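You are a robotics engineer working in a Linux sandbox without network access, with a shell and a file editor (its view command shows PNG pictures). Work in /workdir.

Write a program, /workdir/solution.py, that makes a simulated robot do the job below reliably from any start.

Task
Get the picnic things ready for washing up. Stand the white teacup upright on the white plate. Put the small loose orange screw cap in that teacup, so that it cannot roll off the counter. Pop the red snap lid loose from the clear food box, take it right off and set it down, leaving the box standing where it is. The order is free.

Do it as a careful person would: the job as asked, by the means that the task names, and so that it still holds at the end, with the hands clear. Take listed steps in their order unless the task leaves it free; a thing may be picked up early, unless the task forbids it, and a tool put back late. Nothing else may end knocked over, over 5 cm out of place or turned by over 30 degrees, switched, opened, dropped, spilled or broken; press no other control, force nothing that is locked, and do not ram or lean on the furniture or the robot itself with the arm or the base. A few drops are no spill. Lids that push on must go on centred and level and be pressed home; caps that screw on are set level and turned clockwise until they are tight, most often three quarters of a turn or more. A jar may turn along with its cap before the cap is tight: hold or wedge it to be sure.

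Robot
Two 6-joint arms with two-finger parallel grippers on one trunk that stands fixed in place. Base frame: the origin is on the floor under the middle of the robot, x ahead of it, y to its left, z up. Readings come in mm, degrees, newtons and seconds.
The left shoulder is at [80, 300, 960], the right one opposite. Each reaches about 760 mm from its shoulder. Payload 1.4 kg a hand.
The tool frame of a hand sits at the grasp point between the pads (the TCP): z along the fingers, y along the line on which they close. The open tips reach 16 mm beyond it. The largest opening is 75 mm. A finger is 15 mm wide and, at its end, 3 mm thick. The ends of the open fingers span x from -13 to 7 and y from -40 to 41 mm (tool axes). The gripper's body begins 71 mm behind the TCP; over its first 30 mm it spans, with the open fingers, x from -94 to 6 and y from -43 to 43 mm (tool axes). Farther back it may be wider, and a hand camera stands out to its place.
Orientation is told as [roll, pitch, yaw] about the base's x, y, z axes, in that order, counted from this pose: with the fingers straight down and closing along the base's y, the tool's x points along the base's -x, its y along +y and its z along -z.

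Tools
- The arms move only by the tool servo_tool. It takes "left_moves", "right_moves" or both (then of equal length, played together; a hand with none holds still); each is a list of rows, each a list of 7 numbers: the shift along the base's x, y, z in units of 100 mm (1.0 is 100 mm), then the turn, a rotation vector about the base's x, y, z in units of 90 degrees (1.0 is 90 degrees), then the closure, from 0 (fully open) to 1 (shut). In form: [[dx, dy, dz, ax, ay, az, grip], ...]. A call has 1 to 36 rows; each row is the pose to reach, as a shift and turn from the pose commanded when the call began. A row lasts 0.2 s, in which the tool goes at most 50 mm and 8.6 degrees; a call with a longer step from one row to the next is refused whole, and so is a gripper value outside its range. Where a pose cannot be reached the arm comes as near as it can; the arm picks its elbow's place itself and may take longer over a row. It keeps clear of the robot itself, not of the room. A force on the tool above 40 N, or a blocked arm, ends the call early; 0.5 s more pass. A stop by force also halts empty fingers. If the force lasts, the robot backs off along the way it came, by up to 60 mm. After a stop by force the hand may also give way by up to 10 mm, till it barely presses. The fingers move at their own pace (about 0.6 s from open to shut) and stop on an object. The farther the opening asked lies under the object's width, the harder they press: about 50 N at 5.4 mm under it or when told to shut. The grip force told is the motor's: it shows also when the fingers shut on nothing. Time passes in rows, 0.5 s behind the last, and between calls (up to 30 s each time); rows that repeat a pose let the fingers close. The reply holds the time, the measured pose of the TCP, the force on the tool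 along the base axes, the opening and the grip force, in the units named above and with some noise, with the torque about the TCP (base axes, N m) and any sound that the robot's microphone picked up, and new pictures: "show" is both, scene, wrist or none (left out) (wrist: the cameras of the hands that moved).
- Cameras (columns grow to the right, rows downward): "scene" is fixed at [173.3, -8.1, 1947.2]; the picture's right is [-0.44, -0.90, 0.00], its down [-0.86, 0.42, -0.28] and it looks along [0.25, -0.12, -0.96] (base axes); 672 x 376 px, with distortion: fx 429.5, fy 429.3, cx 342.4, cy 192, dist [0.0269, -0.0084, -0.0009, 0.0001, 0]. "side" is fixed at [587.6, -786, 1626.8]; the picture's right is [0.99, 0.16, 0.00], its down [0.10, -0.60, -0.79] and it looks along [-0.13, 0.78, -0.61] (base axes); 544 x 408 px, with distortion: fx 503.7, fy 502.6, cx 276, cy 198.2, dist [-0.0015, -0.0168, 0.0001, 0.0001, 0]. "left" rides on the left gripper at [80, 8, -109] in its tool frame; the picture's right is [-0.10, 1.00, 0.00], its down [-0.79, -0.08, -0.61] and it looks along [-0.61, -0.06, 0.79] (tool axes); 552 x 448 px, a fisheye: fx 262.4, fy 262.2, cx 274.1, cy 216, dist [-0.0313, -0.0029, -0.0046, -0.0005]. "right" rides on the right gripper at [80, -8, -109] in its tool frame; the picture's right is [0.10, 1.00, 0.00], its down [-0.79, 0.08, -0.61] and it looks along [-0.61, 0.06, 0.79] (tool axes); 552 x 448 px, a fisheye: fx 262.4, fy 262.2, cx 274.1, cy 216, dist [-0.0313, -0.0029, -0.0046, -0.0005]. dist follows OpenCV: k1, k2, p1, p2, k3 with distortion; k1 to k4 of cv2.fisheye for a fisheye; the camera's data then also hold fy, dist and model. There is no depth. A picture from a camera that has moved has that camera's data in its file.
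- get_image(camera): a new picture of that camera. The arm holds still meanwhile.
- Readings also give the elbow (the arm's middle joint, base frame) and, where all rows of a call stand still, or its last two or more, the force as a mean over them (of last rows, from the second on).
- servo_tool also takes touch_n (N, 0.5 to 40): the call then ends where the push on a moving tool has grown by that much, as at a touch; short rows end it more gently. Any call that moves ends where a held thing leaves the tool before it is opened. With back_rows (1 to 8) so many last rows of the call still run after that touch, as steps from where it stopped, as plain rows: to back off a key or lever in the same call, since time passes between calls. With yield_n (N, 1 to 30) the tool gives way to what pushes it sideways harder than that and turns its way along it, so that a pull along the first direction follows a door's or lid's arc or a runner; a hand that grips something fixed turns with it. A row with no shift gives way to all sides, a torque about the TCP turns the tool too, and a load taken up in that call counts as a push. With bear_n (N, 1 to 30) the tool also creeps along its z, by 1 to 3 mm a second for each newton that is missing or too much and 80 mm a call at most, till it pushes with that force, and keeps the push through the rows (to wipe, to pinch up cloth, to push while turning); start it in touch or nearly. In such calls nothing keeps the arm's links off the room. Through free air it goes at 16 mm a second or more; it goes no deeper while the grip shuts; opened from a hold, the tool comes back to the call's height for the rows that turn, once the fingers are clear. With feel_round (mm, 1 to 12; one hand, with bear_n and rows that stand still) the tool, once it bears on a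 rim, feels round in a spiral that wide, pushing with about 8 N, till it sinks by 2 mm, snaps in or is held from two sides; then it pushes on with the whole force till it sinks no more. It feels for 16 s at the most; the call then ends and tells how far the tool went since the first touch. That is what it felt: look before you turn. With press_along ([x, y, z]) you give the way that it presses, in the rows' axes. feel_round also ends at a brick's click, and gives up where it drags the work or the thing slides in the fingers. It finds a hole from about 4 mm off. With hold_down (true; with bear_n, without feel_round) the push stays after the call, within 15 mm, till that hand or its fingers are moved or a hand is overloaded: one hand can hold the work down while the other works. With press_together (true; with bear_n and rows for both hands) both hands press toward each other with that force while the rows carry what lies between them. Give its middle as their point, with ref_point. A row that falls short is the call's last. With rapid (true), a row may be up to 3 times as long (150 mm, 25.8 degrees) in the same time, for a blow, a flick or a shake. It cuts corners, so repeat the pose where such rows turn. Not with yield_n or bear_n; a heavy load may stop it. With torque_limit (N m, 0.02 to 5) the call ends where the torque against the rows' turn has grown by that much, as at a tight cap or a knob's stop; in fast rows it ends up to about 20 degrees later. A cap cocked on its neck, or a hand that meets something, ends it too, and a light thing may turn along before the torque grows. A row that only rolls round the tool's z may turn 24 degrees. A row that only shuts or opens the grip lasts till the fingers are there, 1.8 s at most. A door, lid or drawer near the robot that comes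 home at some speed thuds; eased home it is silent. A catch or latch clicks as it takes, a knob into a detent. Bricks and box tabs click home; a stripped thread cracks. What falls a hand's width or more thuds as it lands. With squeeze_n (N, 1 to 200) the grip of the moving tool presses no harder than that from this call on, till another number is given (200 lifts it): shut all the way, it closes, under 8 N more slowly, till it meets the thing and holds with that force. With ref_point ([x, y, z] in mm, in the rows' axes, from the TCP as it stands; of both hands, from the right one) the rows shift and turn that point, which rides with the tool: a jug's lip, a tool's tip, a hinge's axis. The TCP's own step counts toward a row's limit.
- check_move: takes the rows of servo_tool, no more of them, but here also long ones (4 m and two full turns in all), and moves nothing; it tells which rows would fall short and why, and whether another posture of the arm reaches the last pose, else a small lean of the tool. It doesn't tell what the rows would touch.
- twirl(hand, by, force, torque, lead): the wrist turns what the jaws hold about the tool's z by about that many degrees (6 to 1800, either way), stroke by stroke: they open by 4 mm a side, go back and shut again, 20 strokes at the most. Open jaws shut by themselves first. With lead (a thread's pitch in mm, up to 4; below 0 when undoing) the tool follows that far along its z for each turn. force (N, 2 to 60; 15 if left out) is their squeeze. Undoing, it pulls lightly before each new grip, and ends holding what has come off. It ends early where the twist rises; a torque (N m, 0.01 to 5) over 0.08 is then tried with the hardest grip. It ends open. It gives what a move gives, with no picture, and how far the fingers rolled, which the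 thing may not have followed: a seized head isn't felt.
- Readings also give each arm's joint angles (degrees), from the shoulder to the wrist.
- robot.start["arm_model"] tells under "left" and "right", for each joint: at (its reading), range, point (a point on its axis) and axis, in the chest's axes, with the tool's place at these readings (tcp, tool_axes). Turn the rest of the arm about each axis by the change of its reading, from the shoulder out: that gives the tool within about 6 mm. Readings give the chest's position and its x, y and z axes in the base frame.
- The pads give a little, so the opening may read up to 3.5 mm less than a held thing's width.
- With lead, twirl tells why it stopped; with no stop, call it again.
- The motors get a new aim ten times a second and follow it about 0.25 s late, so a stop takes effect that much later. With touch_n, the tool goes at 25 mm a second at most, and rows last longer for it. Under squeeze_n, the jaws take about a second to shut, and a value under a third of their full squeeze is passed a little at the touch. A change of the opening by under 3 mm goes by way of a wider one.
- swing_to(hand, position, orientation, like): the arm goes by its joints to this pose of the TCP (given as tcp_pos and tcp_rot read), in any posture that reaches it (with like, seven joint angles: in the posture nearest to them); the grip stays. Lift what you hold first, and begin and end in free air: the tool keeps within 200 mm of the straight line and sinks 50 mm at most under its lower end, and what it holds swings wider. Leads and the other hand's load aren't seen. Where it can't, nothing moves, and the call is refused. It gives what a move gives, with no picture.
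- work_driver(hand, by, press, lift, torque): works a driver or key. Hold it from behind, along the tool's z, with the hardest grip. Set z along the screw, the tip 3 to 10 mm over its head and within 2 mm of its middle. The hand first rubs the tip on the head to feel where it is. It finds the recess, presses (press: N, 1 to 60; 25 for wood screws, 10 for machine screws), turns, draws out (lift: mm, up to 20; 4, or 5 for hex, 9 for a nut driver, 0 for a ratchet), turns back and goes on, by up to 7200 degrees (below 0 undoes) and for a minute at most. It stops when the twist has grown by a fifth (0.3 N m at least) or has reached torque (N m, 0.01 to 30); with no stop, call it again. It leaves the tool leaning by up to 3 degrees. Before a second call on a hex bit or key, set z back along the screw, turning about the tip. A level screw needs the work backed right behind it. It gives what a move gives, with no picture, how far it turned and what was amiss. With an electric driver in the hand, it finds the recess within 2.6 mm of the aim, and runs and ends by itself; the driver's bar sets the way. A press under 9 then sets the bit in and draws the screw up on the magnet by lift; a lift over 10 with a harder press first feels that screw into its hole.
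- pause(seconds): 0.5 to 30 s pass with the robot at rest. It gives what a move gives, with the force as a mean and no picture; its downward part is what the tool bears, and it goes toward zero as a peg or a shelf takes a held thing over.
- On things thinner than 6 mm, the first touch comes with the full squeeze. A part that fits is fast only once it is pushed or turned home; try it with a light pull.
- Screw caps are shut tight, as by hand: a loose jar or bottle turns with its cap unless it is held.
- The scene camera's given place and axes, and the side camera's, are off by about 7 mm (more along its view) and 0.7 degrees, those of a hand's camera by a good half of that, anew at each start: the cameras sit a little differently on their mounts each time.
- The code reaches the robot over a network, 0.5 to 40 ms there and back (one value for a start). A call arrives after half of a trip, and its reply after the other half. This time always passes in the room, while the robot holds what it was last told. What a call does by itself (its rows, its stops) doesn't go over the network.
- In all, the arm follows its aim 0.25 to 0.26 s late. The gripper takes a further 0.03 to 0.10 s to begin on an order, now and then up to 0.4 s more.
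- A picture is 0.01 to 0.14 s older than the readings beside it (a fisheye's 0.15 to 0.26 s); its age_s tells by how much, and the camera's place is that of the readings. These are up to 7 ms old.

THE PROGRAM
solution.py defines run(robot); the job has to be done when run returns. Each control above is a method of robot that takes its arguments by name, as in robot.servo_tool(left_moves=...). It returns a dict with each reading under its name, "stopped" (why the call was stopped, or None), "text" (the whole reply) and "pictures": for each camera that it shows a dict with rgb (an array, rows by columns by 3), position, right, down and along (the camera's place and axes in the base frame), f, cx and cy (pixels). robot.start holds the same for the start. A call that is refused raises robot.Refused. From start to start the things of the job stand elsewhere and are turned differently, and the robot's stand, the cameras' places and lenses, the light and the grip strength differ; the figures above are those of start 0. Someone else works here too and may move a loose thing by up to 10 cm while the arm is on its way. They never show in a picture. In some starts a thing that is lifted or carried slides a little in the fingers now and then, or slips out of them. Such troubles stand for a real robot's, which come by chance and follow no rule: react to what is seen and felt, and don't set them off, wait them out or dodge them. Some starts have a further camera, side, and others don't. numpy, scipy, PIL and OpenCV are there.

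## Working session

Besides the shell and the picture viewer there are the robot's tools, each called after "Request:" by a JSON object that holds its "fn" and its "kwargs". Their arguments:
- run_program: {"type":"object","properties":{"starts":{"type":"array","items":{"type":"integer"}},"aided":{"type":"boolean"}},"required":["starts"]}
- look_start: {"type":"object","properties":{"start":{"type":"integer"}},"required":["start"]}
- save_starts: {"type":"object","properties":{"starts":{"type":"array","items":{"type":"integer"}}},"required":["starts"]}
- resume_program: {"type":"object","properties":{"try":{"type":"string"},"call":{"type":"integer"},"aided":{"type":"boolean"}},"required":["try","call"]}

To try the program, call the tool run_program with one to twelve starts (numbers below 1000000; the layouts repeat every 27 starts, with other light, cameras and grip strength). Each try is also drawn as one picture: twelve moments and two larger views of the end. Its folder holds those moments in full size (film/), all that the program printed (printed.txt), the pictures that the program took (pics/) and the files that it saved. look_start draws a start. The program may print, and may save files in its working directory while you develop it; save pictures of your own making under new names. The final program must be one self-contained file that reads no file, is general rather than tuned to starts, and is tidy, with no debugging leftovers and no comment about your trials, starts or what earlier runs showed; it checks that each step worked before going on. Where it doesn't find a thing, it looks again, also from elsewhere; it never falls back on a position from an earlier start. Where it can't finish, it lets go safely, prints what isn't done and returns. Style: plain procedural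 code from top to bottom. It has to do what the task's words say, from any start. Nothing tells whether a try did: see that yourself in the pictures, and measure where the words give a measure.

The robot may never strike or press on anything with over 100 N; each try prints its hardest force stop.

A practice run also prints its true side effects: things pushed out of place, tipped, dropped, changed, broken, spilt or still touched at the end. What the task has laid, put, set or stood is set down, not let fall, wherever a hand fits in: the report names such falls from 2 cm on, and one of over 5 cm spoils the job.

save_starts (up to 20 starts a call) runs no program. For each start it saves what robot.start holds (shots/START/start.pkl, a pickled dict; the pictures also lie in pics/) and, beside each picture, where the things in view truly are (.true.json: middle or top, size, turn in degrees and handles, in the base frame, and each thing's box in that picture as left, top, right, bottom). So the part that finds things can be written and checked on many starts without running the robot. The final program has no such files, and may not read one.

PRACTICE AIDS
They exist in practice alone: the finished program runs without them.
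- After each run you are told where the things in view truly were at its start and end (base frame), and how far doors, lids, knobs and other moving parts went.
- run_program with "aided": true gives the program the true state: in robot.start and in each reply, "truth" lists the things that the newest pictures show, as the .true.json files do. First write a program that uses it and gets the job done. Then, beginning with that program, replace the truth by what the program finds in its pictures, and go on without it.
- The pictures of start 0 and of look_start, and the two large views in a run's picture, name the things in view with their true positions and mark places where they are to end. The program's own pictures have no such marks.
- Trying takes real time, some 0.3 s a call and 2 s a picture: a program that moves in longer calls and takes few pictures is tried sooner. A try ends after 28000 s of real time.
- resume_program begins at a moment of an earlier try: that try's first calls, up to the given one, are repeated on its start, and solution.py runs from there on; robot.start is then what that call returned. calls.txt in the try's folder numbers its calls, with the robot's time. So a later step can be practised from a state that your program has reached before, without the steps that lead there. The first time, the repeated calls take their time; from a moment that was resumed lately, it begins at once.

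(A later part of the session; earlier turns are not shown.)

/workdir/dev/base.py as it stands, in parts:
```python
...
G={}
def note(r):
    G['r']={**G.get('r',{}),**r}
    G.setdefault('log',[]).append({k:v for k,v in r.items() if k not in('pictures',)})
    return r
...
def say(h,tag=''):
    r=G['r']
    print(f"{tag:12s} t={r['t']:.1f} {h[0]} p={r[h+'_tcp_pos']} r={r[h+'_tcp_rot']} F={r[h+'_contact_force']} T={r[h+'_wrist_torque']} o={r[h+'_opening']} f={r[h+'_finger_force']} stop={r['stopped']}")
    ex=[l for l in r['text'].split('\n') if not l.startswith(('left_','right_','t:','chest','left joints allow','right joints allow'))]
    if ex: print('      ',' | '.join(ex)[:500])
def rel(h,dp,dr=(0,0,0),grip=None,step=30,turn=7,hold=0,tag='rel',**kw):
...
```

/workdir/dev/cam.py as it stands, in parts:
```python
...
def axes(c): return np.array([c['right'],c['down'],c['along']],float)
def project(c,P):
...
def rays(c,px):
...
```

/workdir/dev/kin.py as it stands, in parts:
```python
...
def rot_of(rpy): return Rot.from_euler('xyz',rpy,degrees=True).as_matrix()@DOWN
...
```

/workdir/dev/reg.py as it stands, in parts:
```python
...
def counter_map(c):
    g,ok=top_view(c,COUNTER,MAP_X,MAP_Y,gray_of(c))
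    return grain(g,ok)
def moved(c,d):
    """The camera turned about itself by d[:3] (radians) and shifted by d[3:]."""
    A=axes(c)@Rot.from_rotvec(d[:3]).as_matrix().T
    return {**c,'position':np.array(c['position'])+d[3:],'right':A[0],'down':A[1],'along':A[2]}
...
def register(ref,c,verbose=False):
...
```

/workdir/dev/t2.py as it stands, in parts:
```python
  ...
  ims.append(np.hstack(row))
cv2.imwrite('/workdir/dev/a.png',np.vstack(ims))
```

Request:
{"fn": "run_program", "kwargs": {"starts": [1,4,12], "aided": true}}

```text
start 1: the program ran to its end; ended at 71 s after 72 calls; force stops 0; side effects: none; picture: runs/006_start1/film.png
truly, at the start (base frame, mm): teacup middle [494.0, 277.0, 945.0], turned 148.0 degrees; side plate middle [620.0, -10.0, 924.0], turned -90.0 degrees; orange bottle cap middle [471.0, -185.0, 922.0], turned 104.0 degrees; food box middle [580.0, -250.0, 944.0], turned -90.0 degrees; blue snack bag middle [482.0, 606.0, 940.0], turned 166.0 degrees; lid middle [580.0, -250.0, 973.0], turned -90.0 degrees; towel drawer middle [629.0, 399.0, 783.0], slid to -0.0 (shut 0.0, open 450.0)
truly, at the end (base frame, mm): teacup middle [494.0, 277.0, 945.0], turned 148.0 degrees; side plate middle [620.0, -10.0, 924.0], turned -90.0 degrees; orange bottle cap middle [471.0, -185.0, 922.0], turned 104.0 degrees; food box middle [580.0, -250.0, 944.0], turned -90.0 degrees; blue snack bag middle [482.0, 606.0, 940.0], turned 166.0 degrees; lid middle [580.0, -250.0, 973.0], turned -90.0 degrees; kitchen scale tare button middle [694.0, -375.0, 933.0], slid to -0.0 (shut 0.0, open 2.0); towel drawer middle [629.0, 399.0, 783.0], slid to -0.0 (shut 0.0, open 450.0)
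truly, parts that move: towel drawer slides from 0 (shut) to 450 (open) mm: -0 at the start, -0 to -0 on the way, -0 at the end; kettle switch turns from 0 (shut) to 14 (open) degrees: 0 at the start, 0 to 0 on the way, 0 at the end; kettle lid turns from 0 (shut) to 82 (open) degrees: -0 at the start, -0 to -0 on the way, -0 at the end; kitchen scale tare button slides from 0 (shut) to 2 (open) mm: -0 at the start, -0 to -0 on the way, -0 at the end
24.8, 0.0] F=[-6.5, -1.2, -5.5] T=[0.01, 0.01, 0.09] o=75.0 f=0.0 stop=None
rel          t=39.6 r p=[440.1, -301.8, 1090.0] r=[0.1, -25.1, -0.2] F=[-2.5, -0.8, -1.3] T=[0.02, 0.05, 0.03] o=50.1 f=0.0 stop=None
rel          t=41.2 r p=[441.8, -301.6, 1090.3] r=[0.0, -25.5, -0.1] F=[-0.2, 0.5, 1.2] T=[0.01, 0.06, 0.01] o=24.9 f=0.1 stop=None
rel          t=42.7 r p=[441.8, -301.7, 1090.6] r=[0.1, -25.4, -0.2] F=[-2.8, -1.5, -3.0] T=[0.05, 0.03, 0.03] o=0.0 f=41.9 stop=None
go           t=44.0 r p=[502.1, -259.3, 1038.6] r=[-0.1, -39.5, 0.1] F=[6.7, -0.5, 3.2] T=[0.08, 0.1, 0.04] o=74.7 f=0.1 stop=None
go           t=45.3 r p=[518.6, -152.3, 1053.7] r=[-0.2, -41.3, 19.5] F=[-3.4, -0.5, -0.5] T=[-0.01, -0.01, 0.06] o=74.7 f=0.0 stop=None
go           t=47.1 r p=[560.1, 0.6, 1053.2] r=[0.0, -47.7, 32.4] F=[-0.3, -1.4, 0.4] T=[-0.02, 0.08, -0.07] o=74.7 f=0.0 stop=None
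go           t=48.7 r p=[471.9, -75.7, 1020.0] r=[0.1, -24.2, 30.3] F=[10.8, 5.9, 4.3] T=[-0.02, 0.05, -0.02] o=74.7 f=0.0 stop=None
go           t=50.3 r p=[432.4, -53.3, 1021.6] r=[-0.1, -25.1, 59.1] F=[7.0, 4.2, 3.6] T=[-0.06, 0.05, -0.11] o=74.7 f=0.1 stop=None
go           t=52.9 r p=[424.4, -97.3, 1032.3] r=[0.3, -25.2, -8.8] F=[-7.8, -6.6, -5.4] T=[0.12, -0.02, 0.05] o=74.7 f=0.0 stop=None
go           t=54.7 r p=[474.3, -250.9, 1038.6] r=[25.1, -24.1, -50.7] F=[5.4, 0.8, 3.2] T=[-0.08, 0.1, 0.0] o=74.7 f=0.0 stop=None
go           t=56.8 r p=[478.6, -252.4, 1040.7] r=[60.2, 0.3, -89.8] F=[3.0, -0.8, 1.3] T=[0.0, 0.08, 0.06] o=74.7 f=0.1 stop=None
go           t=58.0 r p=[488.2, -249.4, 1035.8] r=[75.8, 0.2, -90.2] F=[-0.1, -1.5, 3.6] T=[0.08, 0.12, 0.07] o=74.7 f=0.0 stop=None
go           t=61.3 r p=[489.2, -249.3, 1036.3] r=[0.8, -60.4, -0.8] F=[-3.8, -2.2, -2.8] T=[0.03, -0.06, 0.03] o=74.7 f=0.0 stop=None
go           t=64.5 r p=[491.5, -250.7, 1036.6] r=[-60.0, 0.4, 89.9] F=[5.5, 1.8, 2.8] T=[0.01, 0.07, -0.07] o=74.7 f=0.1 stop=None
go           t=65.6 r p=[490.5, -248.7, 1037.8] r=[-75.8, -0.6, 90.1] F=[1.2, 0.4, 4.2] T=[0.01, 0.15, 0.03] o=74.7 f=0.0 stop=None
go           t=69.2 r p=[398.4, -300.4, 1064.3] r=[-0.5, -25.0, 1.2] F=[-4.8, -0.6, -4.2] T=[-0.09, -0.07, 0.02] o=74.7 f=0.1 stop=None
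go           t=70.7 r p=[311.9, -393.3, 1071.1] r=[0.4, -11.0, -0.5] F=[-0.9, 2.0, -3.3] T=[-0.06, -0.05, -0.07] o=74.7 f=0.1 stop=None
       right hand out of reach, approached as far as the arm can: row 5 (row 5: joint 4 at its end (1 is at the shoulder); short by 13.0 mm and 2.0 degrees)

start 4: the program ran to its end; ended at 72 s after 72 calls; force stops 0; side effects: none; picture: runs/006_start4/film.png
truly, at the start (base frame, mm): teacup middle [522.0, 211.0, 945.0], turned -142.0 degrees; side plate middle [558.0, 15.0, 924.0], turned -82.0 degrees; orange bottle cap middle [464.0, -189.0, 922.0], turned 20.0 degrees; food box middle [580.0, -250.0, 944.0], turned -90.0 degrees; blue snack bag middle [482.0, 606.0, 940.0], turned 166.0 degrees; lid middle [580.0, -250.0, 973.0], turned -90.0 degrees; towel drawer middle [629.0, 399.0, 783.0], slid to -0.0 (shut 0.0, open 450.0)
truly, at the end (base frame, mm): teacup middle [521.0, 211.0, 945.0], turned -146.0 degrees; side plate middle [558.0, 15.0, 924.0], turned -82.0 degrees; orange bottle cap middle [464.0, -189.0, 922.0], turned 20.0 degrees; food box middle [580.0, -250.0, 944.0], turned -90.0 degrees; blue snack bag middle [482.0, 606.0, 940.0], turned 166.0 degrees; lid middle [580.0, -250.0, 973.0], turned -90.0 degrees; kitchen scale tare button middle [694.0, -375.0, 933.0], slid to -0.0 (shut 0.0, open 2.0); towel drawer middle [629.0, 399.0, 783.0], slid to -0.0 (shut 0.0, open 450.0)
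truly, parts that move: towel drawer slides from 0 (shut) to 450 (open) mm: -0 at the start, -0 to -0 on the way, -0 at the end; kettle switch turns from 0 (shut) to 14 (open) degrees: 0 at the start, 0 to 0 on the way, 0 at the end; kettle lid turns from 0 (shut) to 82 (open) degrees: -0 at the start, -0 to -0 on the way, -0 at the end; kitchen scale tare button slides from 0 (shut) to 2 (open) mm: -0 at the start, -0 to -0 on the way, -0 at the end
] F=[-8.6, -1.6, -6.8] T=[0.0, -0.01, 0.08] o=75.0 f=0.0 stop=None
rel          t=40.2 r p=[439.7, -300.1, 1091.2] r=[0.1, -25.2, -0.3] F=[-2.5, -0.9, -1.7] T=[-0.02, 0.04, 0.05] o=50.0 f=0.0 stop=None
rel          t=41.7 r p=[439.7, -300.3, 1091.2] r=[0.1, -25.2, -0.3] F=[-2.4, -0.7, -1.9] T=[0.03, 0.04, 0.03] o=25.0 f=0.2 stop=None
rel          t=43.3 r p=[440.2, -300.1, 1091.7] r=[0.1, -25.3, -0.3] F=[-3.6, -0.6, -2.9] T=[-0.01, 0.04, -0.02] o=0.0 f=39.5 stop=None
go           t=44.5 r p=[502.2, -260.9, 1036.9] r=[-0.2, -39.6, 0.2] F=[8.0, -0.3, 4.1] T=[-0.01, 0.11, 0.07] o=75.0 f=0.1 stop=None
go           t=45.9 r p=[519.9, -151.6, 1054.3] r=[-0.4, -40.7, 19.6] F=[-6.3, -2.0, -5.1] T=[0.06, -0.1, -0.06] o=75.0 f=0.0 stop=None
go           t=47.9 r p=[558.8, 1.7, 1052.1] r=[0.7, -48.0, 31.8] F=[-11.7, -7.1, -7.8] T=[0.03, -0.06, 0.04] o=75.0 f=0.1 stop=None
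go           t=49.5 r p=[471.7, -76.5, 1020.3] r=[0.0, -24.5, 30.4] F=[-3.9, -0.8, -4.0] T=[0.0, -0.06, -0.11] o=75.0 f=0.0 stop=None
go           t=51.1 r p=[431.6, -53.1, 1020.2] r=[-0.1, -24.6, 59.4] F=[7.1, 2.8, 3.5] T=[-0.04, 0.04, -0.03] o=75.0 f=0.1 stop=None
go           t=53.6 r p=[426.4, -98.5, 1035.5] r=[0.4, -25.6, -9.3] F=[-1.3, -1.7, -2.3] T=[0.06, -0.04, 0.08] o=75.0 f=0.1 stop=None
go           t=55.4 r p=[471.0, -251.7, 1037.0] r=[24.9, -24.0, -50.2] F=[5.0, 0.3, 2.4] T=[-0.06, 0.08, -0.01] o=75.0 f=0.2 stop=None
go           t=57.6 r p=[480.4, -249.4, 1041.3] r=[60.0, 0.3, -90.1] F=[2.3, -1.4, 0.1] T=[-0.07, 0.11, 0.06] o=75.0 f=0.1 stop=None
go           t=58.7 r p=[490.1, -249.4, 1036.9] r=[75.9, 0.4, -90.3] F=[0.9, 0.1, 3.5] T=[-0.01, 0.15, 0.03] o=75.0 f=0.0 stop=None
go           t=62.1 r p=[488.2, -251.1, 1034.7] r=[0.3, -60.5, -0.2] F=[-1.3, -0.4, 0.3] T=[0.06, 0.03, 0.0] o=75.0 f=0.0 stop=None
go           t=65.2 r p=[491.8, -248.8, 1036.7] r=[-59.8, 0.4, 89.7] F=[0.2, -1.0, -0.2] T=[0.11, 0.02, 0.02] o=75.0 f=0.0 stop=None
go           t=66.5 r p=[490.1, -251.4, 1036.7] r=[-75.8, -0.4, 89.9] F=[0.1, 1.7, 3.4] T=[0.02, 0.08, -0.05] o=75.0 f=0.0 stop=None
go           t=70.0 r p=[398.9, -299.1, 1066.7] r=[-0.3, -25.2, 0.9] F=[-5.5, 0.4, -5.1] T=[-0.09, -0.11, 0.01] o=75.0 f=0.0 stop=None
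go           t=71.6 r p=[306.6, -394.9, 1069.7] r=[0.0, -10.5, -0.4] F=[-3.0, 1.4, -5.0] T=[-0.01, -0.07, -0.07] o=75.0 f=0.0 stop=None
       right hand out of reach, approached as far as the arm can: row 5 (row 5: joint 4 at its end (1 is at the shoulder); short by 9.0 mm and 1.0 degrees)

start 12: the program ran to its end; ended at 70 s after 72 calls; force stops 0; side effects: none; picture: runs/006_start12/film.png
truly, at the start (base frame, mm): teacup middle [526.0, 207.0, 945.0], turned 51.0 degrees; side plate middle [614.0, -55.0, 924.0], turned -90.0 degrees; orange bottle cap middle [481.0, -97.0, 922.0], turned -9.0 degrees; food box middle [580.0, -250.0, 944.0], turned -90.0 degrees; blue snack bag middle [482.0, 606.0, 940.0], turned 166.0 degrees; lid middle [580.0, -250.0, 973.0], turned -90.0 degrees; towel drawer middle [629.0, 399.0, 783.0], slid to -0.0 (shut 0.0, open 450.0)
truly, at the end (base frame, mm): teacup middle [526.0, 207.0, 945.0], turned 51.0 degrees; side plate middle [614.0, -55.0, 924.0], turned -90.0 degrees; orange bottle cap middle [481.0, -97.0, 922.0], turned -9.0 degrees; food box middle [580.0, -250.0, 944.0], turned -90.0 degrees; blue snack bag middle [482.0, 606.0, 940.0], turned 166.0 degrees; lid middle [580.0, -250.0, 973.0], turned -90.0 degrees; kitchen scale tare button middle [694.0, -375.0, 933.0], slid to -0.0 (shut 0.0, open 2.0); towel drawer middle [629.0, 399.0, 783.0], slid to -0.0 (shut 0.0, open 450.0); slice of bread middle [719.0, -520.0, 933.0]
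truly, parts that move: towel drawer slides from 0 (shut) to 450 (open) mm: -0 at the start, -0 to -0 on the way, -0 at the end; kettle switch turns from 0 (shut) to 14 (open) degrees: 0 at the start, 0 to 0 on the way, 0 at the end; kettle lid turns from 0 (shut) to 82 (open) degrees: -0 at the start, -0 to -0 on the way, -0 at the end; kitchen scale tare button slides from 0 (shut) to 2 (open) mm: -0 at the start, -0 to -0 on the way, -0 at the end
.5, 0.2] F=[-6.4, -1.2, -6.1] T=[0.03, -0.05, 0.01] o=74.9 f=0.1 stop=None
rel          t=39.3 r p=[442.8, -298.6, 1092.4] r=[0.3, -25.5, -0.2] F=[-4.3, -1.4, -4.7] T=[0.0, -0.05, 0.11] o=50.1 f=0.1 stop=None
rel          t=40.9 r p=[443.6, -299.1, 1092.2] r=[0.1, -25.6, -0.2] F=[-0.2, -0.3, 0.0] T=[-0.02, -0.06, 0.01] o=24.9 f=0.0 stop=None
rel          t=42.4 r p=[442.8, -299.0, 1092.1] r=[0.1, -25.4, -0.2] F=[-4.5, -0.5, -4.7] T=[0.0, -0.05, -0.02] o=0.0 f=41.8 stop=None
go           t=43.5 r p=[501.5, -259.4, 1036.6] r=[-0.1, -39.1, 0.1] F=[7.2, -0.3, 3.5] T=[0.08, 0.13, 0.05] o=74.9 f=0.1 stop=None
go           t=44.8 r p=[516.9, -152.1, 1055.1] r=[0.0, -41.1, 19.2] F=[-7.2, -2.8, -4.6] T=[0.0, -0.05, -0.04] o=74.9 f=0.0 stop=None
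go           t=46.8 r p=[561.8, -0.4, 1050.1] r=[0.0, -48.4, 32.3] F=[-10.9, -7.2, -6.1] T=[0.05, -0.08, 0.02] o=74.9 f=0.1 stop=None
go           t=48.6 r p=[467.2, -75.8, 1021.6] r=[0.3, -23.8, 30.7] F=[0.7, -0.2, -1.7] T=[0.02, -0.03, 0.0] o=74.9 f=0.1 stop=None
go           t=50.1 r p=[434.6, -52.9, 1019.8] r=[-0.1, -24.6, 58.9] F=[5.2, 2.9, 2.1] T=[0.01, -0.03, -0.06] o=74.9 f=0.0 stop=None
go           t=52.6 r p=[427.4, -97.9, 1033.3] r=[0.0, -25.7, -9.1] F=[-3.4, -3.0, -3.3] T=[0.03, -0.05, 0.04] o=74.9 f=0.1 stop=None
go           t=54.3 r p=[472.6, -249.3, 1037.4] r=[25.1, -23.8, -49.9] F=[7.0, 0.6, 4.4] T=[0.0, 0.09, 0.04] o=74.9 f=0.1 stop=None
go           t=56.6 r p=[478.5, -251.8, 1041.3] r=[60.2, 0.3, -90.7] F=[6.3, -1.2, 2.1] T=[0.0, 0.08, 0.07] o=74.9 f=0.1 stop=None
go           t=57.7 r p=[490.6, -250.0, 1036.4] r=[75.9, 0.0, -90.4] F=[0.5, -0.7, 2.4] T=[0.01, 0.12, 0.01] o=74.9 f=0.0 stop=None
go           t=61.0 r p=[488.3, -249.9, 1035.9] r=[0.0, -60.0, -0.5] F=[-4.3, -2.0, -3.5] T=[0.11, -0.08, 0.06] o=74.9 f=0.1 stop=None
go           t=64.1 r p=[491.6, -250.4, 1036.5] r=[-59.3, 0.4, 90.0] F=[4.1, 0.4, 1.2] T=[0.05, 0.07, -0.02] o=74.9 f=0.0 stop=None
go           t=65.3 r p=[489.9, -249.3, 1038.8] r=[-76.0, -0.6, 89.9] F=[1.6, 0.4, 2.1] T=[0.0, 0.18, 0.01] o=74.9 f=0.1 stop=None
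go           t=68.8 r p=[398.8, -298.9, 1065.7] r=[-0.2, -25.4, 1.1] F=[-4.9, 0.2, -3.7] T=[-0.06, -0.04, 0.03] o=74.9 f=0.0 stop=None
go           t=70.3 r p=[315.1, -396.2, 1070.4] r=[-0.6, -11.9, -0.2] F=[1.7, 1.2, -0.4] T=[-0.12, -0.18, -0.08] o=74.9 f=0.0 stop=None
       right hand out of reach, approached as far as the arm can: row 5 (row 5: joint 4 at its end (1 is at the shoulder); short by 10.0 mm and 1.0 degrees)
```

```bash
cd /workdir; python3 - <<'E'
s=open('dev/base.py').read()
s=s.replace("def note(r):","LOG=open('log.txt','w',buffering=1)\ndef log(*a): print(*a,file=LOG)\ndef note(r):").replace('    print(f"{tag','    log(f"{tag').replace("if ex: print(","if ex: log(")
open('dev/base.py','w').write(s)
E
cat > dev/t3.py <<'E'
exec(open('/workdir/dev/kin.py').read());exec(open('/workdir/dev/cam.py').read());exec(open('/workdir/dev/reg.py').read())
import pickle,glob,time
out={}
for s in (1,4,12):
  st=pickle.load(open(f'/workdir/shots/{s}/start.pkl','rb'))
  ref=counter_map(st['pictures']['scene'])
  for h in('left','right'):
    d=np.zeros(6);L=[]
    for f in [None]+sorted(glob.glob(f'/workdir/runs/006_start{s}/pic_*_{h}_*.pkl')):
        r=st if f is None else pickle.load(open(f,'rb'));c=r['pictures'][h]
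        c2,n=register(ref,moved(c,d))
        if n>20:
            d=np.r_[Rot.from_matrix(axes(c2).T@axes(c)).as_rotvec(),c2['position']-c['position']]
            L.append((r[h+'_joint angles'],r[h+'_tcp_pos'],r[h+'_tcp_rot'],c['position'],axes(c),c2['position'],axes(c2),n,r[h+'_contact_force'],r[h+'_wrist_torque']))
        if s==1:print(s,h,n,np.round(r[h+'_joint angles']),d[3:].round(1),np.degrees(d[:3]).round(2))
    out[s,h]=(st['arm_model'][h],L);print(s,h,len(L))
pickle.dump(out,open('/workdir/dev/err.pkl','wb'))
E
python3 dev/t3.py
```

```text
1 left 62 [ 0.  5.  0. 87. 88. 90. -0.] [-5.4  9.8 -4.9] [-0.29 -1.11  1.24]
1 left 130 [-0. 15.  0. 62. 77. 89. -0.] [-6.5 11.2 -2.7] [-0.46 -0.8   1.25]
1 left 133 [-0. 16.  0. 61. 78. 89. -0.] [-5.8 10.8 -2.5] [-0.4  -0.91  1.19]
1 left 130 [-0. 16.  0. 61. 78. 89. -0.] [-5.7 10.7 -2.5] [-0.39 -0.91  1.19]
1 left 129 [-0. 16.  0. 61. 78. 89. -0.] [-5.8 10.7 -2.5] [-0.38 -0.89  1.2 ]
1 left 100 [ 6. 12.  0. 84. 44. 94.  5.] [-5.9 11.5 -0.6] [-0.58 -0.29  0.99]
1 left 109 [18. 20.  0. 71. 48. 89. -1.] [-4.3 11.  -3.5] [-0.33 -0.73  1.46]
1 left 52 [31. 43.  0. 39. 50. 89. -1.] [-1.5 12.7 -3.6] [-0.18 -0.41  1.21]
1 left 167 [28. 35.  0. 50. 71. 89. -2.] [-1.3  6.8 -5.7] [-0.34 -0.87  0.98]
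1 left 117 [ 32.  29.   0.  59.  70.  79. -26.] [-1.4  7.3 -4.8] [-0.01 -0.52  1.68]
1 left 156 [ 32.  24.   0.  64.  73. 106.  38.] [-3.7  9.8 -4.8] [-0.25 -0.87  0.73]
1 left 93 [ 3.  7.  0. 90. 49. 92. 47.] [-7.   8.6 -4.5] [ 0.04 -0.76  0.95]
1 left 96 [  1. -11.   0. 128.   3.  91.  91.] [-6.1  9.  -4.1] [ 0.25 -0.71  1.01]
1 left 64 [  2.  -9.   0. 143. -30.  92.  90.] [-4.4  9.5 -1.7] [-0.38 -0.43  1.15]
1 left 76 [  9.  -5.   0. 116.  10.  98.   5.] [-5.  11.2 -1. ] [-0.55 -0.86  0.83]
1 left 95 [ 18.  -5.   0. 123.   4. 105. -81.] [-6.   8.2  0.7] [-1.1  -0.37  1.14]
1 left 70 [ 19.  -6.   0. 140. -29. 109. -85.] [-5.4  8.1  3.9] [-0.51 -0.18  0.58]
1 left 134 [ 0.  4.  0. 82. 69. 90. -1.] [-5.5  9.4 -4.2] [ 0.22 -1.47  0.54]
1 left 18
1 right 32 [-36.   2.   0.  91.  88.  90. -36.] [  4.2   6.6 -14.4] [-0.75 -2.06  0.44]
1 right 134 [-0. 16.  0. 61. 78. 90. -0.] [ 1.3 10.8 -7.6] [ 0.35 -1.97  0.12]
1 right 133 [-0. 16.  0. 62. 78. 90. -0.] [ 2.6 10.9 -7.9] [ 0.36 -1.94  0.1 ]
1 right 132 [-0. 16.  0. 62. 77. 90. -0.] [ 2.5 10.9 -7.7] [ 0.38 -1.93  0.08]
1 right 132 [-0. 16.  0. 61. 77. 90. -0.] [ 2.4 11.2 -7.7] [ 0.32 -1.95  0.1 ]
1 right 64 [ 6. 12.  0. 84. 45. 94.  5.] [ 2.3 11.2 -4.4] [ 0.8 -1.7  0.3]
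1 right 41 [18. 20.  0. 71. 48. 89. -1.] [ 0.3 13.1 -4.8] [ 0.67 -1.73 -0.19]
1 right 73 [31. 44.  0. 38. 51. 89. -1.] [-1.3 14.9 -3.5] [ 0.93 -1.19 -0.17]
1 right 103 [28. 35.  0. 50. 71. 89. -2.] [-1.5 17.3 -8.5] [ 0.72 -1.52  0.33]
1 right 100 [ 32.  29.   0.  59.  69.  79. -25.] [-2.1 15.8 -6.4] [ 0.46 -1.51 -0.39]
1 right 197 [ 32.  23.   0.  64.  72. 106.  38.] [-0.5 12.3 -7.2] [ 1.26 -1.51  0.7 ]
1 right 94 [ 4.  8.  0. 88. 50. 93. 48.] [ 0.1 11.3 -4.5] [ 0.3  -1.72  0.81]
1 right 47 [  1. -12.   0. 129.   3.  90.  90.] [-1.8  7.9  0.8] [ 0.46 -1.66  0.8 ]
1 right 47 [  2. -10.   0. 143. -30.  92.  91.] [-2.7  8.3  3.6] [ 0.62 -1.58  0.83]
1 right 45 [  9.  -5.   0. 116.  10.  98.   5.] [ 3.  12.1  0.4] [ 1.08 -1.82  0.27]
1 right 59 [ 18.  -5.   0. 124.   3. 106. -81.] [-3.3 13.7 -4.5] [ 1.81 -2.18 -0.4 ]
1 right 53 [ 19.  -6.   0. 139. -28. 108. -84.] [-1.3 13.5  0.1] [ 0.93 -1.64  0.23]
1 right 169 [ 0.  4.  0. 82. 69. 90. -1.] [ 3.5 11.7 -7.9] [ 0.1  -2.12  0.4 ]
1 right 18
4 left 18
4 right 18
12 left 18
12 right 18
```

```bash
cd /workdir; cat > dev/t4.py <<'E'
exec(open('/workdir/dev/kin.py').read());exec(open('/workdir/dev/cam.py').read())
import pickle,glob,time
ims=[]
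for o in (75,0):
    r=pickle.load(open(glob.glob(f'/workdir/runs/006_start1/pic_*_left_o{o}.pkl')[0],'rb'));c=r['pictures']['left']
    x0,y0=80,170
    im=c['rgb'][y0:y0+230,x0:x0+400,::-1];im=(255*(im/255)**.55).astype(np.uint8);im=cv2.resize(im,None,fx=4,fy=4,interpolation=cv2.INTER_CUBIC)
    for x in range(x0,x0+400,20):
        cv2.putText(im,str(x),((x-x0)*4,12),0,.4,(0,255,255),1)
        for y in range(y0+10,y0+230,20): cv2.circle(im,((x-x0)*4+2,(y-y0)*4+2),1,(0,255,0),-1)
    for y in range(y0+10,y0+230,20): cv2.putText(im,str(y),(0,(y-y0)*4),0,.4,(0,255,255),1)
    ims.append(im)
cv2.imwrite('/workdir/dev/a.png',np.vstack(ims))
E
python3 dev/t4.py
```

```text
(no output)
```

View /workdir/dev/a.png

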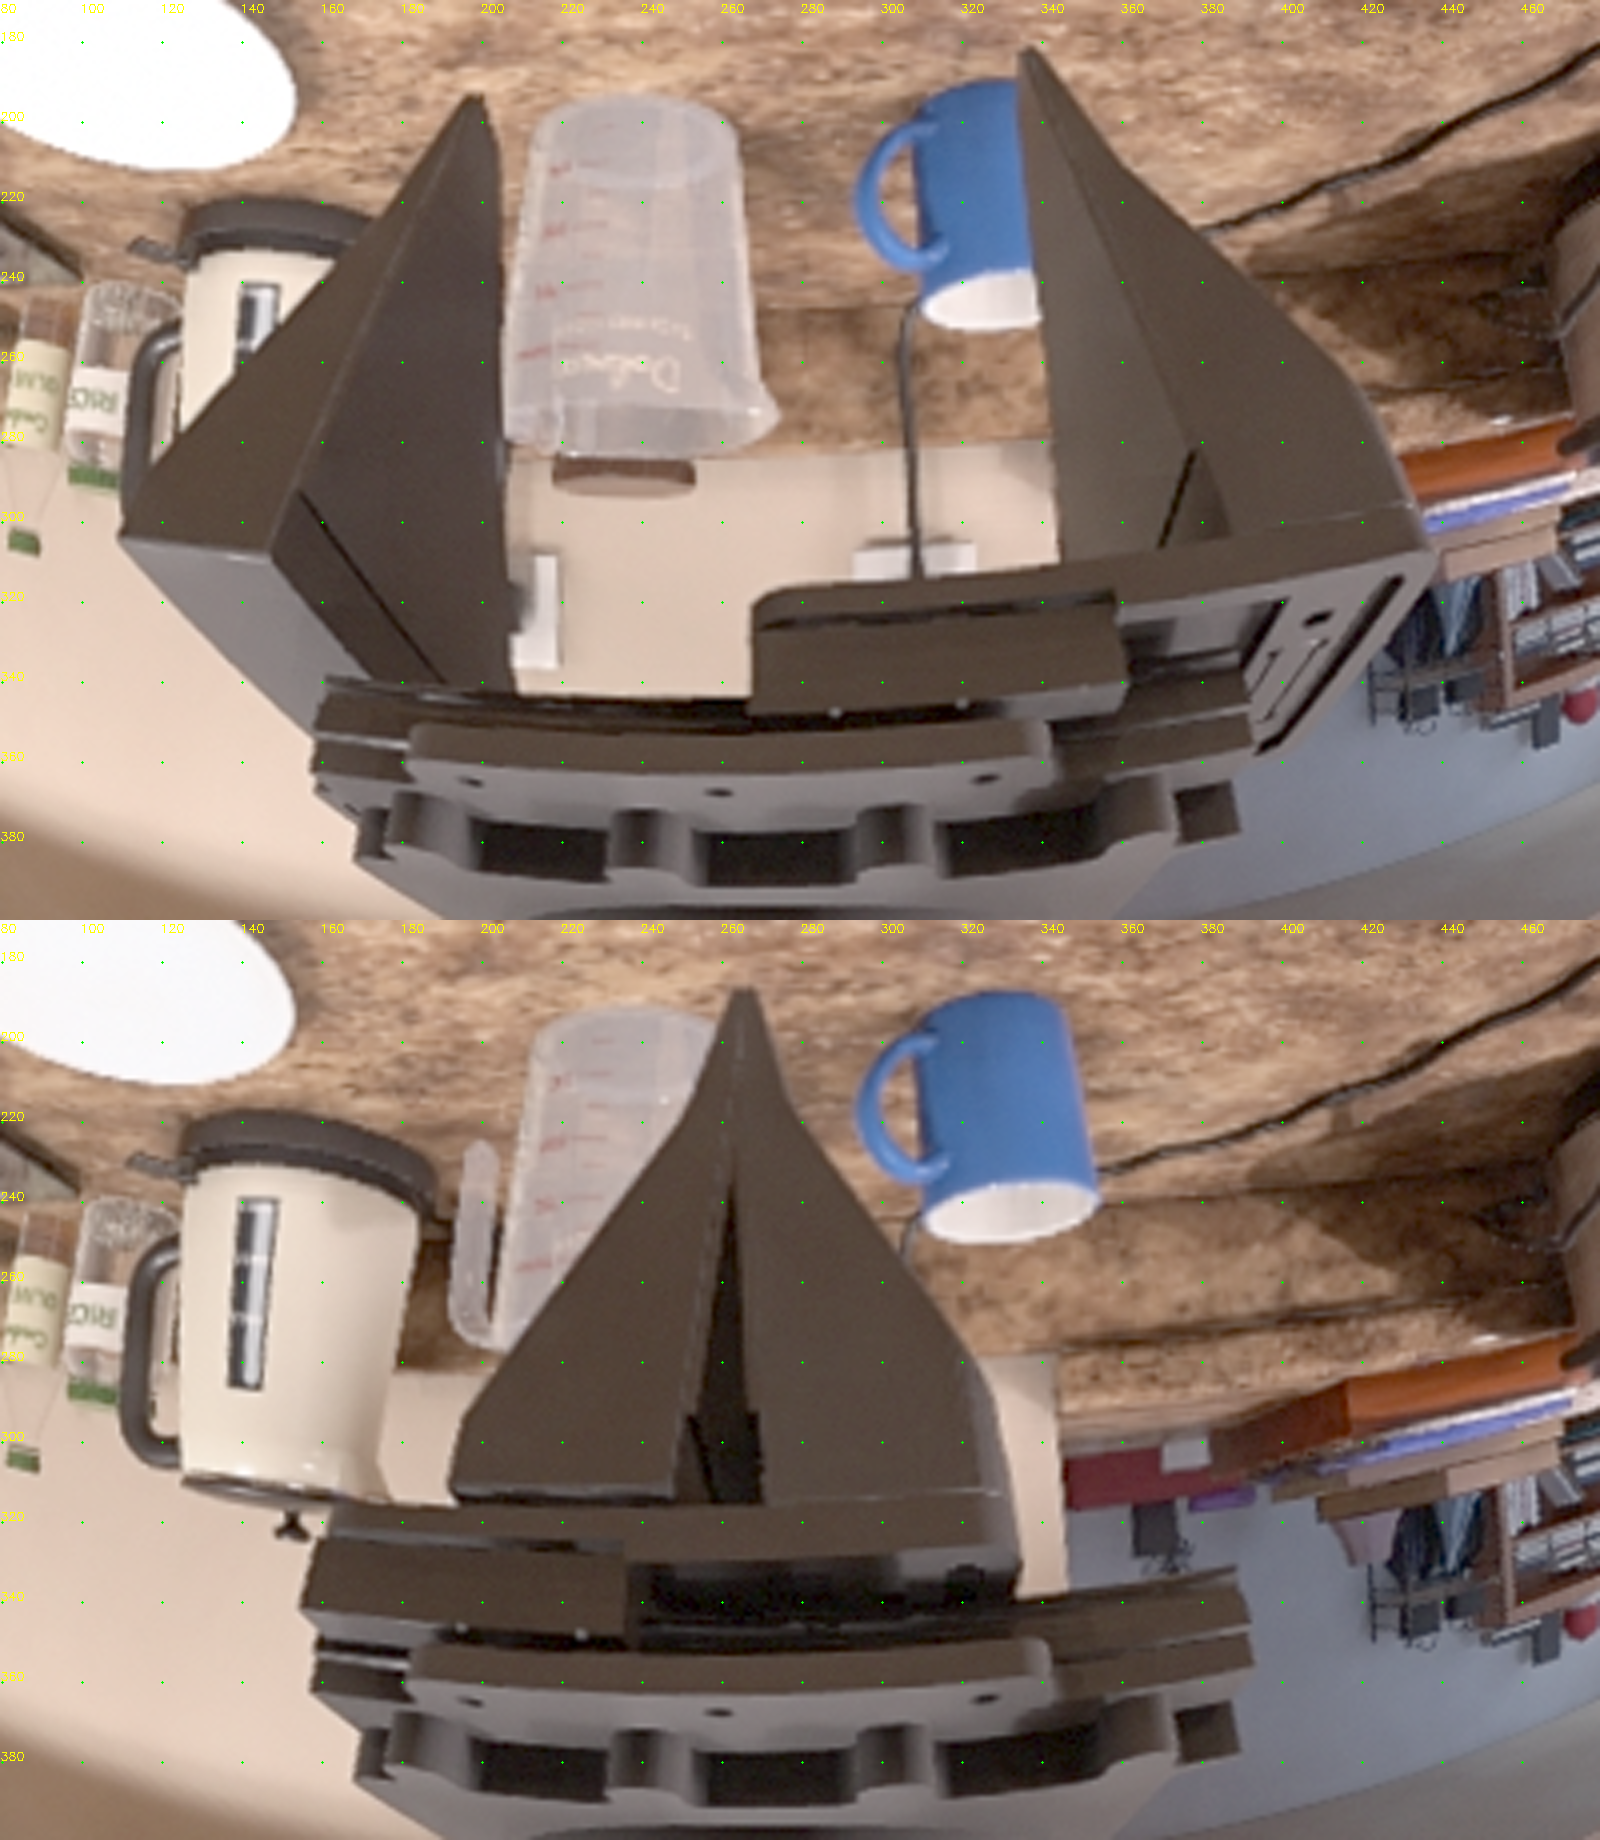

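```bash
cd /workdir; cat > dev/t5.py <<'E'
exec(open('/workdir/dev/kin.py').read());exec(open('/workdir/dev/cam.py').read())
import pickle,glob,time
r=pickle.load(open(glob.glob(f'/workdir/runs/006_start1/pic_*_left_o75.pkl')[0],'rb'));c=r['pictures']['left']
P,T=np.array(r['left_tcp_pos']),rot_of(r['left_tcp_rot']);A=axes(c)@T
c={**c,'position':(c['position']-P)@T,'right':A[0],'down':A[1],'along':A[2]};print(c['position'],A)
f=lambda p:np.array([80+p[0]/4-.5,170+p[1]/4-.5])
for n,s,a,b in(('Atip',-1,(468,95),(732,70)),('Aknee',-1,(410,197),(682,208)),('Ash',-1,(135,487),(465,500)),('Acorner',-1,(118,540),(448,577)),('Ainner',-1,(272,557),(672,570)),
   ('Btip',1,(1036,48),(755,70)),('Bknee',1,(1130,170),(795,190)),('Bsh',1,(1345,372),(985,445)),('Bcorner',1,(1437,548),(1022,645)),('rack',1,(752,607),(312,630))):
    x=least_squares(lambda X:np.r_[project(c,X+[0,s*37.5,0])-f(a),project(c,X)-f(b)],[0,0,-20.]);print(n,x.x.round(1),x.fun.round(1))
for s,pts in((-1,((482,95),(497,150),(503,250),(505,450),(516,690))),(1,((1020,52),(1022,120),(1035,300),(1060,560)))):
    for p in pts:
        v=rays(c,f(p))[0];y=s*37.5-3.3;print(s,(c['position']+v*(y-c['position'][1])/v[1]).round(1))
E
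python3 dev/t5.py
```

```text
[  79.79291664    7.73564806 -109.51324214] [[-9.83695083e-02  9.95123305e-01 -1.35475016e-04]
 [-7.86860105e-01 -7.77761872e-02 -6.12252187e-01]
 [-6.09369502e-01 -6.01817841e-02  7.90642696e-01]]
Atip [ 7.5 -5.6 10.6] [ 0.   0.1 -0.  -0.1]
Aknee [ -1.  -12.8  -4.4] [ 0.3  4.1 -0.3 -3.9]
Ash [  9.9 -26.2 -59.6] [ 0.  -0.3 -0.   0.2]
Acorner [  8.  -27.2 -65.8] [-0.2  1.4  0.  -1.2]
Ainner [  7.8  -8.  -65.2] [-0.   0.3 -0.  -0.2]
Btip [ 8.3 -2.4  8.8] [ 0.   0.1 -0.  -0.1]
Bknee [  9.3   2.6 -19.6] [-0.1 -0.8  0.1  0.8]
Bsh [  3.5  19.1 -49.9] [ 0.6  3.4 -0.3 -3.1]
Bcorner [  6.6  19.1 -72.9] [ 0.6  2.4 -0.3 -2.2]
rack [  8.7 -38.7 -71.1] [ 0.2  4.   0.4 -4.5]
-1 [  7.7 -40.8   9.9]
-1 [ -1.4 -40.8   9.4]
-1 [-12.3 -40.8   0. ]
-1 [-28.9 -40.8 -23.1]
-1 [-48.2 -40.8 -51.1]
1 [ 4.1 34.2 15. ]
1 [-5.4 34.2 12. ]
1 [-25.8  34.2  -3.9]
1 [-45.8  34.2 -35.5]
```

```bash
cd /workdir; cat > dev/t6.py <<'E'
exec(open('/workdir/dev/kin.py').read());exec(open('/workdir/dev/cam.py').read())
import pickle,glob,time
from scipy.optimize import minimize
from scipy.ndimage import map_coordinates
OUT=np.array([[7.5,23.2,-62],[7.5,21.5,-54],[7.5,6.5,-17],[7.5,3.8,0],[7.5,2.0,13.5],[6,0,14.5],[-2,0,13],[-12,0,3],[-27,0,-14],[-42,0,-35]],float)
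def toolcam(r,h):
    c=r['pictures'][h];P,T=np.array(r[h+'_tcp_pos']),rot_of(r[h+'_tcp_rot']);A=axes(c)@T
    return {**c,'position':(c['position']-P)@T,'right':A[0],'down':A[1],'along':A[2]}
def outline(V,op):
    pts=[];tan=[]
    for s in(1,-1):
        W=(V+[0,op/2,0])*[1,s,1]
        for a,b in zip(W[:-1],W[1:]):
            u=(np.arange(8)+.5)[:,None]/8
            pts.append(a+u*(b-a));tan.append(np.tile((b-a)*.01*s,(8,1)))
    return np.vstack(pts),np.vstack(tan)
def score(c,img,V,op,d):
    P,Tn=outline(V,op);a=project(c,P+d);t=project(c,P+d+Tn)-a;L=np.linalg.norm(t,axis=1,keepdims=True);n=t[:,::-1]*[1,-1]/L
    s=np.stack([a+n*.8,a-n*.8]).astype(np.float32)
    v=np.stack([map_coordinates(img[...,k],[s[...,1],s[...,0]],order=1) for k in range(3)],-1)
    g=(v[0]-v[1]).reshape(-1,8,3).mean(1);w=np.sqrt(L.reshape(-1,8).mean(1))
    return (np.sqrt(np.linalg.norm(g,axis=1)+.02)*w).sum()
def prep(c):
    l=np.log(cv2.GaussianBlur(c['rgb'].astype(np.float32),(0,0),.6)+20);m=l.mean(2,keepdims=True);return (l-m)*3+m
def fit(c,img,V,op,d0=None):
    if d0 is None:
        ax=axes(c);g=np.arange(-9,9.1,1.)
        cand=[u*ax[0]+v*ax[1]+w*ax[2] for u in g for v in g for w in(-6,-3,0,3,6)]
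        sc=[score(c,img,V,op,d) for d in cand];d0=cand[int(np.argmax(sc))]
    f=minimize(lambda d:-score(c,img,V,op,d),d0,method='Nelder-Mead',options=dict(initial_simplex=d0+np.vstack([np.zeros(3),np.eye(3)]),xatol=.03,fatol=1e-4))
    return f.x,-f.fun
if __name__=='__main__':
  D=[]
  for s in range(40):
    st=pickle.load(open(f'/workdir/shots/{s}/start.pkl','rb'))
    for h in('left','right'):
        c=toolcam(st,h);img=prep(c);D.append([c,img,st[h+'_opening'],fit(c,img,OUT,st[h+'_opening'])[0]])
  V=OUT.copy()
  for it in range(4):
    m=np.mean([d[3] for d in D],0);print('mean',m.round(2),'sd',np.std([d[3] for d in D],0).round(2),np.mean([d[3] for d in D[::2]],0).round(2))
    for i in range(len(V)):
        for k in ((1,) if i<4 else (1,2) if i==4 else (2,) if i<7 else (0,)):
            best=[]
            for e in(-1.2,-.6,-.25,0,.25,.6,1.2):
                W=V.copy();W[i,k]+=e;best.append((sum(score(d[0],d[1],W,d[2],d[3]) for d in D),e))
            V[i,k]+=max(best)[1]
    V[:,[0,2]]+=m[[0,2]]
    for d in D:d[3]=fit(d[0],d[1],V,d[2],d[3]-m*[1,0,1])[0]
    print(V.round(1).tolist())
  for d in D:d[3]=fit(d[0],d[1],V,d[2])[0]
  print(np.array([d[3] for d in D]).round(1).reshape(-1,6))
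  np.save('/workdir/dev/V.npy',V)
E
time python3 dev/t6.py
```

```text
mean [ 0.83 -0.55 -0.32] sd [3.72 2.42 4.4 ] [ 1.52 -0.74 -0.69]
[[8.3, 23.2, -62.3], [8.3, 22.1, -54.3], [8.3, 6.5, -17.3], [8.3, 3.2, -0.3], [8.3, 1.4, 12.0], [6.8, 0.0, 13.0], [-1.2, 0.0, 13.9], [-12.4, 0.0, 2.7], [-25.0, 0.0, -14.3], [-40.0, 0.0, -35.3]]
mean [-0.05 -0.55 -0.11] sd [3.72 2.42 4.36] [ 0.67 -0.7  -0.39]
[[8.3, 23.2, -62.4], [8.3, 22.1, -54.4], [8.3, 6.8, -17.4], [8.3, 3.2, -0.4], [8.3, 1.6, 10.7], [6.8, 0.0, 12.9], [-1.2, 0.0, 14.0], [-13.6, 0.0, 2.6], [-25.0, 0.0, -14.4], [-39.4, 0.0, -35.4]]
mean [-0.02 -0.55 -0.1 ] sd [3.72 2.43 4.37] [ 0.7  -0.72 -0.38]
[[8.3, 23.2, -62.5], [8.3, 22.1, -54.5], [8.3, 6.8, -17.5], [8.3, 3.2, -0.5], [8.3, 1.9, 10.3], [6.8, 0.0, 13.0], [-1.2, 0.0, 13.9], [-14.2, 0.0, 2.5], [-25.3, 0.0, -14.5], [-39.4, 0.0, -35.5]]
mean [ 0.04 -0.55 -0.17] sd [3.72 2.43 4.36] [ 0.77 -0.72 -0.47]
[[8.3, 23.2, -62.7], [8.3, 22.1, -54.7], [8.3, 6.8, -17.7], [8.3, 3.2, -0.7], [8.3, 1.9, 9.9], [6.8, 0.0, 13.1], [-1.2, 0.0, 13.8], [-14.4, 0.0, 2.3], [-25.5, 0.0, -14.7], [-39.4, 0.0, -35.7]]
[[  1.1   1.4  -4.1   2.    2.8  -1.3]
 [  0.7  -4.1  -1.7   0.9   0.6  -6.3]
 [ -0.1  -3.3   1.2  -8.8  -0.6   9.2]
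 [  0.    2.6   2.4  -6.5  -0.6   3.4]
 [  0.1  -2.1   0.4   2.9   1.2   1.5]
 [  1.9   0.5  -2.   -0.5   0.5  -1.9]
 [ -6.7  -3.1   9.3  -0.   -1.2  -2.7]
 [ -3.2   2.8   2.1  -0.5  -1.7  -0. ]
 [  2.1  -2.7   5.5   2.    0.2  -2.1]
 [  1.2  -2.    5.5  -5.8   0.5   1.8]
 [  7.2   0.8  -9.1   1.8   1.6   3.4]
 [  2.1   0.2  -2.6  -5.7  -2.2   3.2]
 [  5.8   1.2  -3.4  -5.9  -0.6   9.4]
 [ -0.3  -1.9  -1.9   3.7  -2.7  -4. ]
 [ -1.4  -0.5  -1.4   1.2  -3.1   4.1]
 [  2.6  -0.9  -2.4  -4.5   0.7   3. ]
 [  1.1   1.5  -3.9  -1.7  -0.3  -9.2]
 [ -3.7  -1.9  -3.5  -5.7  -0.6   2.7]
 [  5.5   2.8  -1.8  -0.2   0.7  -1.9]
 [ -4.3  -1.9   6.7   3.7   4.   -4.9]
 [  1.6  -1.   -0.3   1.7  -0.3   0.5]
 [  1.9   0.6  -1.2   3.9  -0.8  -6.7]
 [ -3.4  -0.3   6.6   0.    2.9   9.8]
 [ -0.3   0.1   5.5  -2.3  -4.1  -0.9]
 [  3.5  -2.7  -3.9   1.9   0.9   2.6]
 [ -4.4  -0.9   4.6   0.4   2.1  -3.4]
 [  1.5  -4.   -4.   -1.7  -0.6   6.2]
 [ -1.9   3.5   0.5 -10.   -3.9  -0.6]
 [ -0.1  -8.1   0.9   0.1  -5.9  -4.9]
 [  1.5  -1.3   3.8   5.    0.2  -0.6]
 [  0.9   2.6  -0.7   0.2  -1.8   0.6]
 [  4.2  -1.5  -3.6   4.7   1.1  -2. ]
 [  3.    3.6  -6.5   8.7  -1.9  -3.5]
 [  3.5  -1.3  -2.   -0.4   0.3  -1.9]
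 [  0.2   4.3  -0.8  -1.6   3.6   2.7]
 [  3.6  -6.4  -0.3  -0.6  -1.7   1.7]
 [  0.1  -1.2  -1.9  -7.8  -2.6   4.1]
 [  4.2  -3.4 -10.4   1.8  -1.6  -1.6]
 [  1.8   2.2  -0.7  -4.7   0.7  -2.6]
 [ -6.   -5.4   8.    1.7  -1.1  -0.9]]
real	3m47.682s
user	3m45.897s
sys	0m0.562s
```

```bash
cd /workdir; cat > dev/t7.py <<'E'
__name__='x';exec(open('/workdir/dev/t6.py').read())
V=np.load('/workdir/dev/V.npy');ims=[]
for s,h in((2,'right'),(27,'right'),(28,'left'),(37,'left'),(22,'right'),(10,'left')):
    st=pickle.load(open(f'/workdir/shots/{s}/start.pkl','rb'));c=toolcam(st,h);d,sc=fit(c,prep(c),V,75);print(s,h,d.round(1),sc)
    im=c['rgb'][160:340,80:470,::-1];im=(255*(im/255)**.6).astype(np.uint8);im=cv2.resize(im,None,fx=2.3,fy=2.3,interpolation=cv2.INTER_CUBIC)
    for p in (project(c,outline(V,75)[0]+d)-[80,160]+.5)*2.3-.5: cv2.circle(im,tuple(p.round().astype(int)),1,(0,255,0),-1)
    ims.append(im)
cv2.imwrite('/workdir/dev/a.png',np.vstack([np.hstack(ims[i*2:i*2+2]) for i in range(3)]))
for s in (1,4):
  for h in('left','right'):
    o=[]
    for f in sorted(glob.glob(f'/workdir/runs/006_start{s}/pic_*_{h}_*.pkl'))[:9]:
        r=pickle.load(open(f,'rb'));c=toolcam(r,h)
        if r[h+'_opening']>10:
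            d,sc=fit(c,prep(c),V,r[h+'_opening']);o.append((c['position']-d).round(1).tolist()+[round(sc)])
    print(s,h,o)
E
python3 dev/t7.py
```

```text
2 right [-8.8 -0.6  9.2] 6.351365526121
27 right [-9.9 -3.9 -0.7] 6.353093700876628
28 left [-0.2 -8.1  1. ] 7.3643564128439705
37 left [  4.3  -3.4 -10.5] 7.796899471062519
22 right [-0.1  2.9  9.9] 6.480308422636911
10 left [ 7.2  0.8 -9.1] 8.06574145866674
1 left [[79.6, 11.8, -108.1, 9], [78.9, 11.3, -107.1, 9], [76.9, 11.1, -104.4, 8], [79.8, 11.8, -108.5, 8], [79.9, 11.7, -108.7, 8], [79.7, 11.8, -108.1, 9], [79.6, 11.6, -107.9, 8], [79.5, 11.6, -108.1, 9]]
1 right [[79.4, -8.2, -104.8, 7], [78.4, -8.1, -103.0, 7], [77.4, -8.0, -103.0, 7], [79.1, -8.3, -103.9, 8], [79.1, -8.1, -104.1, 7], [78.9, -8.2, -103.6, 7], [79.0, -8.2, -103.9, 8], [79.0, -8.0, -103.7, 8]]
4 left [[79.9, 10.1, -109.6, 8], [79.3, 9.9, -108.7, 8], [77.6, 9.7, -106.7, 8], [80.5, 10.2, -110.3, 7], [80.1, 10.2, -110.1, 7], [80.2, 10.2, -110.1, 7], [80.5, 10.0, -111.0, 7], [80.5, 10.1, -111.1, 7]]
4 right [[77.3, -9.1, -111.7, 7], [76.1, -9.0, -109.3, 7], [74.2, -8.8, -106.6, 7], [77.2, -9.1, -111.7, 8], [77.2, -9.2, -111.5, 7], [77.4, -9.1, -111.7, 7], [76.8, -9.1, -110.7, 8], [77.0, -9.2, -111.0, 9]]
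```

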